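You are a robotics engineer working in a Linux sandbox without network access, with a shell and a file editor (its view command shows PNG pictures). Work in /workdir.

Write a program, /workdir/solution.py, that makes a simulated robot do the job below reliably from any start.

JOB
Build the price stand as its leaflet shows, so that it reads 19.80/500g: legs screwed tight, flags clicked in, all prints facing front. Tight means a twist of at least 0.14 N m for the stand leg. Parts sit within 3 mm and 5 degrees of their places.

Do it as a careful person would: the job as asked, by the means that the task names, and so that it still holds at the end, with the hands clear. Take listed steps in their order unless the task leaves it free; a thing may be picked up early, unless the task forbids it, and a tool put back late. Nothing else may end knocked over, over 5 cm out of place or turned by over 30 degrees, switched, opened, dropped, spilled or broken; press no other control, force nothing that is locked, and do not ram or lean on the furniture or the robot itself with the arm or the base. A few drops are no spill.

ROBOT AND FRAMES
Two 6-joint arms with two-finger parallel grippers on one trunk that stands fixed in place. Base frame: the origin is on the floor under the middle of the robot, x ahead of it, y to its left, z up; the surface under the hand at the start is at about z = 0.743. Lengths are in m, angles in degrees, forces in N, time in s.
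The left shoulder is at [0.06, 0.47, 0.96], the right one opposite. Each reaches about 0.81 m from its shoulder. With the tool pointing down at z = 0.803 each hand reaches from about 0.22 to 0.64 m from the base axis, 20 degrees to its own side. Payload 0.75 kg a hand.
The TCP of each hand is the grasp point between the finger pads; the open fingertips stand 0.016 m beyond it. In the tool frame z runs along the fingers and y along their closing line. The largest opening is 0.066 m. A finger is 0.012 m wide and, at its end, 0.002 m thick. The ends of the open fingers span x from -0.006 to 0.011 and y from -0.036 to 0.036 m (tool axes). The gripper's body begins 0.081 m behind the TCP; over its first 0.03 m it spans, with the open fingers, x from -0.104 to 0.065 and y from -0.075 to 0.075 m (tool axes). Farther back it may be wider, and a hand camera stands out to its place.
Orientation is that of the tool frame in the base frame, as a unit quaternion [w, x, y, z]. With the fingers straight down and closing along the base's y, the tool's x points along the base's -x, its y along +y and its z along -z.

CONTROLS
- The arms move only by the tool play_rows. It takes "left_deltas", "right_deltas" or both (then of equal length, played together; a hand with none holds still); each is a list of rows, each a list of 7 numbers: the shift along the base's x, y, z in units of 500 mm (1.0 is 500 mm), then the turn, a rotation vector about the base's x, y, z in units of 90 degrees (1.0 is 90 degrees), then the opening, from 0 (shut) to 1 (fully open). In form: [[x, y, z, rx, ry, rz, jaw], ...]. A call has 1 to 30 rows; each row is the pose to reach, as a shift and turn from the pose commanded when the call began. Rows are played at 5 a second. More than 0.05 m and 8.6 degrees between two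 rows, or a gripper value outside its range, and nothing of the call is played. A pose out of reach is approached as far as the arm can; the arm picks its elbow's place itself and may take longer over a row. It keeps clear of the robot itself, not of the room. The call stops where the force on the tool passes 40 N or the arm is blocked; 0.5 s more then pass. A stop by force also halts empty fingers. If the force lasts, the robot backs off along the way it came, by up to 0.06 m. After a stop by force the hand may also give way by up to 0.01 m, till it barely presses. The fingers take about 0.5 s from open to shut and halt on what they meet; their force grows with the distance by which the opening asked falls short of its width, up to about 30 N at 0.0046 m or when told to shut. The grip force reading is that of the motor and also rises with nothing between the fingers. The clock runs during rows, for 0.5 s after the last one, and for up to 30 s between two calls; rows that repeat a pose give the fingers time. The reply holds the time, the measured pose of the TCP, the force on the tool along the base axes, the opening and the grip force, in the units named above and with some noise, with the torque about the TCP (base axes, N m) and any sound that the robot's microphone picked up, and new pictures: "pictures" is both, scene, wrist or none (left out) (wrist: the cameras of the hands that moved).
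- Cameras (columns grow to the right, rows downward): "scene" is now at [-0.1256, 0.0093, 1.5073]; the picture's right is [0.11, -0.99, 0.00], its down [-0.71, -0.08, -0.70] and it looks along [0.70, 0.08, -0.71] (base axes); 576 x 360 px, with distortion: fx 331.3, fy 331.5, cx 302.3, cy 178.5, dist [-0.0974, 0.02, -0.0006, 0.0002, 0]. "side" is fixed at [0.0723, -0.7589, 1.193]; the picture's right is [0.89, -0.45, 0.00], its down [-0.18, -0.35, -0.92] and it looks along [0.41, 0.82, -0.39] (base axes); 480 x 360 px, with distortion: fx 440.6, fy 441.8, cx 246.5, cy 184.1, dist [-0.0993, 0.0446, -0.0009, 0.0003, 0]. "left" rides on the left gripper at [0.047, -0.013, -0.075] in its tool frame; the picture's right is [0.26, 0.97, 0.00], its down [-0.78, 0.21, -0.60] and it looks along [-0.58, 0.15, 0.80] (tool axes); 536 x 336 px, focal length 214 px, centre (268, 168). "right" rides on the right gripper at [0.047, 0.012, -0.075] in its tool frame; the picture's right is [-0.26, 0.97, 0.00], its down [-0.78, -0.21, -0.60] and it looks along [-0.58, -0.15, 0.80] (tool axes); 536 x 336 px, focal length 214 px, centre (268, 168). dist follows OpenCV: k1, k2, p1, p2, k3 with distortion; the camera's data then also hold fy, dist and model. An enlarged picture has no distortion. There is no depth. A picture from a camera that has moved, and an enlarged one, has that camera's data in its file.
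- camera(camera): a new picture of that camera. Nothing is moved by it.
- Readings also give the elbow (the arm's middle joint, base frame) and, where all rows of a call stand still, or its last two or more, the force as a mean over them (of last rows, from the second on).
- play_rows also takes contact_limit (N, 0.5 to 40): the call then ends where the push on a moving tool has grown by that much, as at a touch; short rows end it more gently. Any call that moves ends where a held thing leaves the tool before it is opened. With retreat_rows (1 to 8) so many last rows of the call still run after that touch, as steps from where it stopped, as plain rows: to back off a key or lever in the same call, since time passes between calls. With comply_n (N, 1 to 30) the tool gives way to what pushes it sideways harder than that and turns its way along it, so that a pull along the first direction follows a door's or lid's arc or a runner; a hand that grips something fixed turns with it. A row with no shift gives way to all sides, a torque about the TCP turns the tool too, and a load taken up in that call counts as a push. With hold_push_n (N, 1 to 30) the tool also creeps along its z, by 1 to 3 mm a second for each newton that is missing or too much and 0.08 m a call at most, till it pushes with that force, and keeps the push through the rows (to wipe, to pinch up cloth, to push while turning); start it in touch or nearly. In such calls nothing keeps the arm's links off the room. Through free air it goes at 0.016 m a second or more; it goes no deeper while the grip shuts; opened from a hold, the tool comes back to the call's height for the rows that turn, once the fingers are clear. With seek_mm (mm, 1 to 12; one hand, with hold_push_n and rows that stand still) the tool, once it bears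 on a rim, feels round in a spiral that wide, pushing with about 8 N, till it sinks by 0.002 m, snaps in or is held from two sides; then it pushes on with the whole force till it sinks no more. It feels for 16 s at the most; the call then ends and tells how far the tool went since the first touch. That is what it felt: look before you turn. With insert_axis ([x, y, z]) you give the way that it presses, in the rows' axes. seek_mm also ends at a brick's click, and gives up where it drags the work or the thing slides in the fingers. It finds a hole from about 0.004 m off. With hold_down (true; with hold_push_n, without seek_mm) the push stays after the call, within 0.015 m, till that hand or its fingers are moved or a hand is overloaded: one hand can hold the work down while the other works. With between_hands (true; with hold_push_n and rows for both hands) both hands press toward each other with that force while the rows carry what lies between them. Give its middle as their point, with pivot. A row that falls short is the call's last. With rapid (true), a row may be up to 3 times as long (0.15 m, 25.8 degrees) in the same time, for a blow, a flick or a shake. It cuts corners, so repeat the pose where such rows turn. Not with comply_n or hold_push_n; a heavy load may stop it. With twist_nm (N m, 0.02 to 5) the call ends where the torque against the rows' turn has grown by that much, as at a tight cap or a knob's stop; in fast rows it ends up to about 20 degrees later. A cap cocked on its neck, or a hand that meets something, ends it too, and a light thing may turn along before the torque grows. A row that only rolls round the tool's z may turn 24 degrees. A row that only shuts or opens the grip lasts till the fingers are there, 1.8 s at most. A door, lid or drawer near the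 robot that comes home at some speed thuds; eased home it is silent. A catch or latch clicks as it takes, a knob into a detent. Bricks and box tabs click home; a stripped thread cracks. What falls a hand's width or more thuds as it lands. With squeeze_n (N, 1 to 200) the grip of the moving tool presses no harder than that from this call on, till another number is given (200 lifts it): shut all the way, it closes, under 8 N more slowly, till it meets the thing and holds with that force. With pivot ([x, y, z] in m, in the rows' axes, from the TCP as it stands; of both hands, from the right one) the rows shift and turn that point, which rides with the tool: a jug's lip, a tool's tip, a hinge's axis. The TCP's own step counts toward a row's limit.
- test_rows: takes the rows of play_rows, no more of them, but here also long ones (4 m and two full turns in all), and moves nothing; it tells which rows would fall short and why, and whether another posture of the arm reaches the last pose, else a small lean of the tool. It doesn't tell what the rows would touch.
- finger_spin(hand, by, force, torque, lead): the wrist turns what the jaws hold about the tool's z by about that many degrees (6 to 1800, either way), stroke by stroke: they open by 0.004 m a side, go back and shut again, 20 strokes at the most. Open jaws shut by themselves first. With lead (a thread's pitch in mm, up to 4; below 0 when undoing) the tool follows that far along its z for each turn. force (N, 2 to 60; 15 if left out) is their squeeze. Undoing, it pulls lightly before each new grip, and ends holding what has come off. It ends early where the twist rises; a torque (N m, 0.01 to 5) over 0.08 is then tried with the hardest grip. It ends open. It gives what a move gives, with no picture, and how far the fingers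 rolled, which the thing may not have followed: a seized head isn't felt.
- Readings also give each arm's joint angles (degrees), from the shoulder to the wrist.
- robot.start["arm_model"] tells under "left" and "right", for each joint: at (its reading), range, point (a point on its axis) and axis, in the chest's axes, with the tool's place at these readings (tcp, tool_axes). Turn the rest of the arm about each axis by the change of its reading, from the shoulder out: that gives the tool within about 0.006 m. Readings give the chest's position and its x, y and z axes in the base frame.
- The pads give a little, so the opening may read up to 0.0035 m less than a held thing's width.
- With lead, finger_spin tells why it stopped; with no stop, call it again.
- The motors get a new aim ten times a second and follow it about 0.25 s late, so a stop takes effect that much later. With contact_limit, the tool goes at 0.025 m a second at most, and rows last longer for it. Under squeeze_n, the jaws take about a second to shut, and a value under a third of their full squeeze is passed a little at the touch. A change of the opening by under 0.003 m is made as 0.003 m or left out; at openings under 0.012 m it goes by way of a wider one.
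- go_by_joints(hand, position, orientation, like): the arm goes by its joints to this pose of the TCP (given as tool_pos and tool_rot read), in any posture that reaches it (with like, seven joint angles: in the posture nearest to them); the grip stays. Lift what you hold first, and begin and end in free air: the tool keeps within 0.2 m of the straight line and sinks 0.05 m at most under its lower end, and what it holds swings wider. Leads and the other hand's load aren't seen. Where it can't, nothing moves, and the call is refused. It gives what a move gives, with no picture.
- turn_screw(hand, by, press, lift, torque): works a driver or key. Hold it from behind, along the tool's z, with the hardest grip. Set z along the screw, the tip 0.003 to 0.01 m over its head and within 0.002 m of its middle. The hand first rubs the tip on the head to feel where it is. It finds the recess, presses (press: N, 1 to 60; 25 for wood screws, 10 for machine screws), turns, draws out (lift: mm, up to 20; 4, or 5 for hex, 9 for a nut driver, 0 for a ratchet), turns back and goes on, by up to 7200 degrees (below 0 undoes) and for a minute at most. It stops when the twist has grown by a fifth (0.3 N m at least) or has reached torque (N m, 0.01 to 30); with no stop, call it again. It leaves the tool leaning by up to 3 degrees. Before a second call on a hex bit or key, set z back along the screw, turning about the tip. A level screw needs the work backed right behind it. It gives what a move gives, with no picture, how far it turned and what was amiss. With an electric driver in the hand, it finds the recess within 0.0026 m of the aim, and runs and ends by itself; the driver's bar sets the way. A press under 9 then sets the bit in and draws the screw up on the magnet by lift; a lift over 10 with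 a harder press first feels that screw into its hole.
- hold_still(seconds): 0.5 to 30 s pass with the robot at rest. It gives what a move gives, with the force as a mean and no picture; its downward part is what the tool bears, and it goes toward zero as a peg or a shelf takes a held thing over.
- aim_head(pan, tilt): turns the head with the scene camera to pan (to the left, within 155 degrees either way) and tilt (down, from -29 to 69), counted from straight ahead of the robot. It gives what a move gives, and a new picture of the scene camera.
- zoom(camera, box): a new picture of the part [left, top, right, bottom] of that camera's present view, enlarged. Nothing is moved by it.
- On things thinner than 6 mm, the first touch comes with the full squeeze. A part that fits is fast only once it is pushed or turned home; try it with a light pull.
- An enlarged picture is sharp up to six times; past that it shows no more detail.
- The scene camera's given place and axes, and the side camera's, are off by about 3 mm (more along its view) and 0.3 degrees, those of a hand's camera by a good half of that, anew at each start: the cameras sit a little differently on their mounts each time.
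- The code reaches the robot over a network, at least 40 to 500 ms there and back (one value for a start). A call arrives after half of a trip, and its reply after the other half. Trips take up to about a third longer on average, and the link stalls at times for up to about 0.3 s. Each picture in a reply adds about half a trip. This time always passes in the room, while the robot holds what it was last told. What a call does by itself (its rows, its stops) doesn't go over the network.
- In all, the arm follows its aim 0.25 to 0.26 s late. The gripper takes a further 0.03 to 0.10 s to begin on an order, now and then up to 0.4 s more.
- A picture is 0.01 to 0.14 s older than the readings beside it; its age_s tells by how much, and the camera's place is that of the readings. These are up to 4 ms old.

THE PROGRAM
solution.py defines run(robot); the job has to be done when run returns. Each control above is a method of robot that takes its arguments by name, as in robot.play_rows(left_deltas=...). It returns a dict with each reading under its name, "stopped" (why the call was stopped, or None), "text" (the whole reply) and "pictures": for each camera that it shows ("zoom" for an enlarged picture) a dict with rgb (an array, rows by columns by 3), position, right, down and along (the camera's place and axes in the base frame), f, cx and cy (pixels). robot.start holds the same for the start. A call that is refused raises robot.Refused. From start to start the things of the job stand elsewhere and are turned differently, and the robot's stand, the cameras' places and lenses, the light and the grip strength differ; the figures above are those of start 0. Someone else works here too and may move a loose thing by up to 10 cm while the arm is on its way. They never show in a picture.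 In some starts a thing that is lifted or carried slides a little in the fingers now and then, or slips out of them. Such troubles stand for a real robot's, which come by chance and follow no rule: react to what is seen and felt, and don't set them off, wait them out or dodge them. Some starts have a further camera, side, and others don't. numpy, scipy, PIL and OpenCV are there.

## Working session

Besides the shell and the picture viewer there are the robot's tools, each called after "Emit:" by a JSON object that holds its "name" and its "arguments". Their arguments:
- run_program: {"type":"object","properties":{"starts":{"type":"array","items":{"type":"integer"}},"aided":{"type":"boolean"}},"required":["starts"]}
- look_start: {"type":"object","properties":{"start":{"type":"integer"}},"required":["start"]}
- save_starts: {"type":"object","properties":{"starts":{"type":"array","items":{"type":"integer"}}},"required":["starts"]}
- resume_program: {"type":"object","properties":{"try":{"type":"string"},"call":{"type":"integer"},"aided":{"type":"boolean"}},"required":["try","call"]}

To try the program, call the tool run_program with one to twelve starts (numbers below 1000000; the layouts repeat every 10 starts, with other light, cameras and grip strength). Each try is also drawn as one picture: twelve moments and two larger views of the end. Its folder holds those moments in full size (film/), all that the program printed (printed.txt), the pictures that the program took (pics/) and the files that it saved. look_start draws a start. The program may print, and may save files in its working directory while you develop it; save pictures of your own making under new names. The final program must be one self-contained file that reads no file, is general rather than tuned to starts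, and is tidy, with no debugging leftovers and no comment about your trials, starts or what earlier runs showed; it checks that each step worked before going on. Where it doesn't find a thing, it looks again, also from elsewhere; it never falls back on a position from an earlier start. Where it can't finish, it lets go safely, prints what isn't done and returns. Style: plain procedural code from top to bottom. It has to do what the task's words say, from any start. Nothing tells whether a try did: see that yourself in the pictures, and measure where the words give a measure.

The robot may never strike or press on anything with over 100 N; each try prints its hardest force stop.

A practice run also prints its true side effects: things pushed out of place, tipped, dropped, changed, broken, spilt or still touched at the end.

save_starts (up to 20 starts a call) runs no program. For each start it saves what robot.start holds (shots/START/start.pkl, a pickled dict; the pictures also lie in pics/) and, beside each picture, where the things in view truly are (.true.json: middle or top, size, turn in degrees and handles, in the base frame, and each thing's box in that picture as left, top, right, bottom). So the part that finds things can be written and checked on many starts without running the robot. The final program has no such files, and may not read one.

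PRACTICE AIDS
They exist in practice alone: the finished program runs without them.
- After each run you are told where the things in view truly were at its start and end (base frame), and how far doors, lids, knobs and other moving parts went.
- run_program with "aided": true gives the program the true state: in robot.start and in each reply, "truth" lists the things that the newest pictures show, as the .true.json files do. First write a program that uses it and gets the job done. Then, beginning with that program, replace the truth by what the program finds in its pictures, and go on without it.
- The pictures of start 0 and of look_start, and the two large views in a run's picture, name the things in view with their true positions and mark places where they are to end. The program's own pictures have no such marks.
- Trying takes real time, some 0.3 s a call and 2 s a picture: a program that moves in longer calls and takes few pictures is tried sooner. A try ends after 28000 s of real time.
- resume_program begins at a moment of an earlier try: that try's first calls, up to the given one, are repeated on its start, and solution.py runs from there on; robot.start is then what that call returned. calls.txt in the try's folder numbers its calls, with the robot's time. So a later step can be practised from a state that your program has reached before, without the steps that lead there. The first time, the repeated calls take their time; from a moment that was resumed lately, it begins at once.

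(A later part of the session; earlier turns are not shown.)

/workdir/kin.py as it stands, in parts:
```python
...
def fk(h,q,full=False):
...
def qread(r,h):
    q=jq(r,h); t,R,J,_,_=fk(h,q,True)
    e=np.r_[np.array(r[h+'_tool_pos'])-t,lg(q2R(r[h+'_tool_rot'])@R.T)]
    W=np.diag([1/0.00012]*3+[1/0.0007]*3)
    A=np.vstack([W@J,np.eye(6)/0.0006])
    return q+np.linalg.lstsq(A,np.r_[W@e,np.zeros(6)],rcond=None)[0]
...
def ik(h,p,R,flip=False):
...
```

```bash
cd /workdir && export OMP_NUM_THREADS=1 && cat > tmp/f2.py <<'E'
import sys; sys.path.insert(0,'/workdir')
from kin import *
import pickle
np.set_printoptions(precision=2,suppress=True,linewidth=200)
L=pickle.load(open('runs/008_start0/log.pkl','rb')); h='right'
rows=[d for t,d in L if t=='rows']
q0=ik(h,*rows[-1]['cmd'][h])
for j in (0,1,2,4,5):
    print('joint',j)
    for d in rows[32*j:32*j+32:1][:20 if j<5 else 14]:
        q=qread(d,h); J=fk(h,q,True)[2]; tau=J.T@np.r_[d[h+'_wrist_force'],d[h+'_moment']]
        print('%.2f'%((ik(h,*d['cmd'][h])-q0)[j]/D),(q-q0)/D,tau)
E
python3 tmp/f2.py
```

```text
joint 0
0.10 [-0.12  1.    0.55  0.12  0.04 -0.32] [-0.23  0.64 -0.18 -0.05 -0.31 -0.01]
0.20 [-0.08  1.    0.54  0.14  0.06 -0.14] [-0.47  0.53  0.04 -0.15 -0.17  0.  ]
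0.30 [ 0.04  0.98  0.55  0.12  0.06 -0.02] [-0.23  0.28 -0.07 -0.01 -0.12  0.05]
0.40 [ 0.08  0.96  0.54  0.05  0.04 -0.11] [-0.49  0.27 -0.94  0.03 -0.89  0.06]
0.50 [ 0.23  0.97  0.52  0.07  0.06 -0.14] [-0.33  0.76 -0.3  -0.03 -0.61  0.03]
0.60 [ 0.38  0.92  0.55  0.06  0.06 -0.12] [-0.55  0.6  -0.72 -0.02 -0.78  0.  ]
0.70 [ 0.5   0.92  0.56 -0.06  0.06  0.06] [-0.4   0.61 -0.38 -0.04 -0.51  0.01]
0.80 [ 0.55  0.91  0.55 -0.06  0.06  0.09] [-0.25  0.5  -0.63  0.04 -0.63 -0.03]
0.70 [ 0.56  0.91  0.55 -0.06  0.06  0.09] [-0.66  0.41 -0.59 -0.08 -0.6   0.04]
0.60 [ 0.57  0.9   0.55 -0.06  0.06  0.09] [-0.11  0.11 -0.63  0.15 -0.34  0.04]
0.50 [ 0.56  0.9   0.54 -0.06  0.06  0.09] [-0.04  0.6   0.23  0.04 -0.26  0.09]
0.40 [ 0.56  0.89  0.54 -0.05  0.07  0.09] [-0.42  0.65  0.32 -0.19 -0.25  0.01]
0.30 [ 0.34  0.88  0.53 -0.03  0.05 -0.17] [ 0.07  0.72  1.15 -0.15  0.38  0.04]
0.20 [ 0.34  0.9   0.48 -0.04  0.08 -0.17] [-0.14  0.59  0.69 -0.14  0.1   0.04]
0.10 [ 0.32  0.89  0.48 -0.06  0.19  0.16] [ 0.15  0.68  1.3  -0.08  0.49  0.01]
0.00 [ 0.13  0.88  0.47 -0.12  0.17  0.08] [0.12 0.61 0.49 0.06 0.11 0.02]
-0.10 [ 0.08  0.86  0.47 -0.14  0.15 -0.  ] [ 0.09  0.71  1.23 -0.08  0.49  0.02]
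-0.20 [-0.13  0.86  0.45 -0.13  0.17 -0.2 ] [0.62 0.61 1.06 0.11 0.36 0.  ]
-0.30 [-0.14  0.85  0.44 -0.13  0.15  0.11] [0.17 0.11 0.48 0.06 0.17 0.02]
-0.40 [-0.31  0.89  0.41 -0.14  0.3   0.06] [ 0.09  0.63  1.7  -0.15  0.75  0.04]
joint 1
0.25 [-0.19  0.87  0.26 -0.07  0.17  0.15] [-0.45 -0.92 -1.59  0.07 -0.55  0.01]
0.50 [-0.2   0.88  0.39 -0.04 -0.22  0.1 ] [-1.03 -1.78 -2.65 -0.03 -0.94 -0.03]
0.75 [-0.18  0.89  0.42 -0.01 -0.13 -0.26] [ 0.11 -1.5  -0.65  0.2   0.22 -0.02]
1.00 [-0.17  1.32  0.46 -0.27  0.07  0.2 ] [ 0.51  0.52  2.56 -0.13  1.42  0.03]
1.25 [-0.16  1.39  0.43 -0.3   0.13  0.2 ] [ 0.06 -0.58  0.94  0.01  1.05  0.05]
1.50 [-0.14  1.63  0.46 -0.2  -0.02  0.17] [ 0.38 -0.69  0.09  0.03  0.54 -0.03]
1.75 [-0.12  2.06  0.6  -0.11 -0.19  0.1 ] [ 0.1   0.06  1.81 -0.17  1.08  0.03]
2.00 [-0.13  2.18  0.57 -0.19 -0.04  0.17] [ 0.04 -0.98  0.26  0.05  0.82  0.02]
1.75 [-0.03  2.2   0.55 -0.27  0.05  0.19] [ 0.52 -0.09  1.3   0.    0.94  0.02]
1.50 [-0.02  2.19  0.54 -0.23  0.26  0.09] [ 0.9   1.13  3.28 -0.15  1.69 -0.  ]
1.25 [-0.01  2.23  0.48 -0.07  0.26  0.07] [ 0.11  0.9   0.29 -0.15  0.   -0.07]
1.00 [-0.03  2.22  0.47 -0.04  0.26  0.06] [ 0.22  1.09  0.87 -0.13  0.08 -0.03]
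0.75 [-0.02  2.17  0.47 -0.07  0.08  0.06] [-0.22  0.66 -1.68  0.04 -1.32 -0.02]
0.50 [-0.02  2.15  0.47 -0.08  0.16  0.07] [-0.27  1.85  0.7  -0.37 -0.54 -0.06]
0.25 [-0.04  1.99  0.44 -0.03 -0.14  0.1 ] [-1.01  0.62 -2.53  0.07 -1.96  0.03]
0.00 [-0.03  1.77  0.49 -0.03  0.    0.12] [-0.23  1.75 -0.43  0.02 -1.27  0.01]
-0.25 [-0.03  1.51  0.46 -0.06  0.17  0.11] [-0.68  1.9  -0.56 -0.21 -1.11 -0.02]
-0.50 [-0.04  1.18  0.48 -0.09 -0.    0.07] [-0.53  1.57 -0.74 -0.05 -1.43  0.04]
-0.75 [-0.07  0.81  0.47 -0.06  0.13  0.19] [-0.63  0.47 -2.76  0.21 -2.05  0.02]
-1.00 [-0.04  0.59  0.46 -0.06 -0.01  0.16] [-0.8   1.21 -1.84  0.05 -2.03  0.06]
joint 2
0.20 [-0.02  0.3   0.55 -0.17 -0.04 -0.02] [ 0.46 -1.1   0.23  0.21  0.48  0.  ]
0.40 [-0.02  0.3   0.57 -0.17 -0.05 -0.02] [ 0.15 -0.58  0.36  0.09  0.33  0.04]
0.60 [ 0.    0.31  0.67 -0.15 -0.04 -0.02] [-0.48 -1.63 -1.75  0.16 -0.41  0.02]
0.80 [ 0.    0.53  0.75 -0.24  0.15  0.2 ] [ 0.16 -0.63  0.91 -0.02  0.73  0.01]
1.00 [-0.01  0.55  0.79 -0.23  0.18  0.2 ] [-0.17 -1.8  -1.89  0.38 -0.39  0.05]
1.20 [ 0.01  0.58  1.13 -0.22  0.07  0.17] [ 0.21 -1.54 -2.02  0.33 -0.59 -0.03]
1.40 [ 0.03  0.58  1.54 -0.08 -0.04  0.06] [-0.24 -0.74 -1.66  0.02 -0.89 -0.06]
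1.60 [-0.02  0.56  1.85 -0.06 -0.04  0.01] [-0.23 -1.13 -2.32  0.19 -0.99 -0.03]
1.40 [-0.01  0.58  1.94 -0.   -0.05 -0.05] [ 0.26 -0.03  0.01  0.02 -0.06 -0.03]
1.20 [ 0.01  0.58  1.91 -0.02  0.18 -0.07] [ 1.06  1.08  3.39 -0.21  1.75 -0.05]
1.00 [ 0.02  0.57  1.72 -0.17  0.18 -0.03] [ 0.73  1.19  3.15 -0.11  1.64  0.05]
0.80 [ 0.    0.57  1.45 -0.17  0.25 -0.02] [ 0.52  1.69  3.93 -0.34  1.85 -0.01]
0.60 [-0.01  0.59  1.26 -0.27  0.28 -0.04] [ 0.72  1.32  3.15 -0.12  1.64  0.01]
0.40 [-0.01  0.59  1.26 -0.08  0.3  -0.02] [ 0.48  0.96  2.96 -0.33  1.85 -0.  ]
0.20 [-0.01  0.61  0.87 -0.08  0.25 -0.11] [ 0.49  0.76  3.26 -0.45  1.9  -0.04]
0.00 [-0.01  0.6   0.56 -0.15  0.27 -0.12] [ 0.35  0.11  1.92 -0.03  1.5   0.03]
-0.20 [-0.02  0.62  0.5  -0.16  0.29 -0.12] [ 0.54  0.76  3.   -0.14  1.78  0.06]
-0.40 [-0.02  0.63  0.44  0.    0.28 -0.25] [ 0.55  0.7   2.37 -0.25  1.55 -0.01]
-0.60 [-0.11  0.63  0.1  -0.03  0.3  -0.26] [ 0.69  1.3   3.63 -0.46  1.82 -0.08]
-0.80 [-0.12  0.59 -0.05 -0.12  0.34 -0.24] [ 0.66  1.08  3.37 -0.16  1.95  0.02]
joint 4
0.10 [-0.03  0.7   0.45 -0.25  0.21  0.1 ] [ 0.18 -0.08  0.02 -0.06  0.21 -0.07]
0.20 [-0.03  0.71  0.45 -0.25  0.2   0.1 ] [-0.55 -0.14 -0.15 -0.28  0.06 -0.04]
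0.30 [-0.02  0.71  0.45 -0.25  0.2   0.1 ] [-0.3  -0.62 -0.73 -0.1  -0.14 -0.04]
0.40 [-0.02  0.7   0.45 -0.25  0.16  0.05] [-0.68 -0.82 -1.93 -0.04 -0.86 -0.06]
0.50 [-0.02  0.7   0.46 -0.27  0.56  0.18] [ 0.83  0.93  2.28 -0.17  1.03 -0.06]
0.60 [-0.02  0.7   0.44 -0.27  0.55  0.18] [ 0.38  0.1   1.22 -0.14  0.71 -0.03]
0.70 [-0.02  0.7   0.44 -0.27  0.55  0.18] [ 0.32 -0.08  0.88 -0.09  0.56 -0.05]
0.80 [-0.02  0.7   0.44 -0.27  0.55  0.18] [-0.35 -0.23 -0.78 -0.11 -0.51 -0.04]
0.70 [-0.02  0.69  0.45 -0.27  0.56  0.18] [-0.46  0.08 -0.44 -0.11 -0.39  0.02]
0.60 [-0.02  0.69  0.45 -0.27  0.56  0.18] [ 0.31  0.45  1.27 -0.14  0.61 -0.03]
0.50 [-0.01  0.7   0.45 -0.26  0.55  0.19] [ 0.03  0.04  0.75 -0.24  0.41 -0.06]
0.40 [-0.01  0.72  0.4  -0.27  0.58  0.19] [ 0.25  0.67  2.27 -0.33  1.14 -0.  ]
0.30 [-0.01  0.72  0.39 -0.27  0.58  0.19] [ 0.49  0.57  2.39 -0.24  1.28 -0.02]
0.20 [-0.    0.74  0.36 -0.26  0.28  0.18] [ 0.01 -0.48 -0.67  0.24 -0.11  0.04]
0.10 [ 0.01  0.74  0.36 -0.32  0.28  0.19] [-0.36 -0.32 -0.92  0.11 -0.36  0.05]
0.00 [ 0.01  0.74  0.36 -0.32  0.28  0.19] [-0.62 -0.52 -0.68 -0.01 -0.14  0.06]
-0.10 [ 0.01  0.74  0.36 -0.32  0.28  0.19] [ 0.05  0.49  1.63 -0.18  1.01  0.01]
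-0.20 [ 0.02  0.74  0.38 -0.08 -0.23 -0.04] [ 0.15 -0.98 -2.49  0.39 -1.14 -0.01]
-0.30 [ 0.02  0.74  0.39 -0.08 -0.23 -0.04] [-0.09 -1.22 -2.28  0.25 -0.92  0.01]
-0.40 [ 0.01  0.72  0.45 -0.07 -0.25 -0.12] [-0.17 -0.52 -1.7   0.17 -0.84  0.01]
joint 5
0.10 [ 0.02  0.73  0.47 -0.06 -0.01  0.07] [-0.03  0.08  0.28 -0.11  0.12 -0.02]
0.20 [ 0.03  0.73  0.46 -0.08 -0.01  0.03] [-0.06  0.45  0.47 -0.19  0.09 -0.04]
0.30 [ 0.03  0.73  0.46 -0.08 -0.01  0.03] [ 0.03 -0.15  0.11 -0.09  0.11 -0.05]
0.40 [ 0.04  0.74  0.46 -0.08 -0.01  0.03] [-0.15  0.11  0.33 -0.2   0.16 -0.04]
0.50 [ 0.02  0.73  0.46 -0.06 -0.04  0.6 ] [0.43 0.06 0.38 0.17 0.25 0.01]
0.60 [ 0.02  0.73  0.46 -0.06 -0.04  0.6 ] [-0.53 -0.08 -0.31 -0.07 -0.14  0.05]
0.70 [ 0.02  0.72  0.47 -0.06 -0.04  0.6 ] [ 0.05 -0.29 -0.66  0.18 -0.21  0.01]
0.80 [ 0.01  0.73  0.48 -0.06 -0.04  0.6 ] [-0.09  0.53  0.55 -0.04  0.13  0.04]
0.70 [ 0.02  0.72  0.47 -0.06 -0.04  0.6 ] [-0.52  0.5   0.45 -0.19  0.03  0.02]
0.60 [ 0.02  0.73  0.46 -0.06 -0.04  0.6 ] [ 0.07  0.37  0.62  0.    0.27 -0.01]
0.50 [ 0.02  0.72  0.46 -0.06 -0.04  0.6 ] [-0.09  0.24 -0.04  0.04 -0.2   0.02]
0.40 [ 0.02  0.72  0.46 -0.06 -0.04  0.6 ] [ 0.11  0.47  0.08  0.11 -0.2   0.04]
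0.30 [ 0.02  0.71  0.46 -0.06 -0.03  0.6 ] [-0.01 -0.25 -0.73  0.12 -0.32  0.01]
0.20 [ 0.02  0.72  0.44 -0.08  0.12  0.24] [ 0.7   0.02  1.06  0.04  0.6  -0.05]
```

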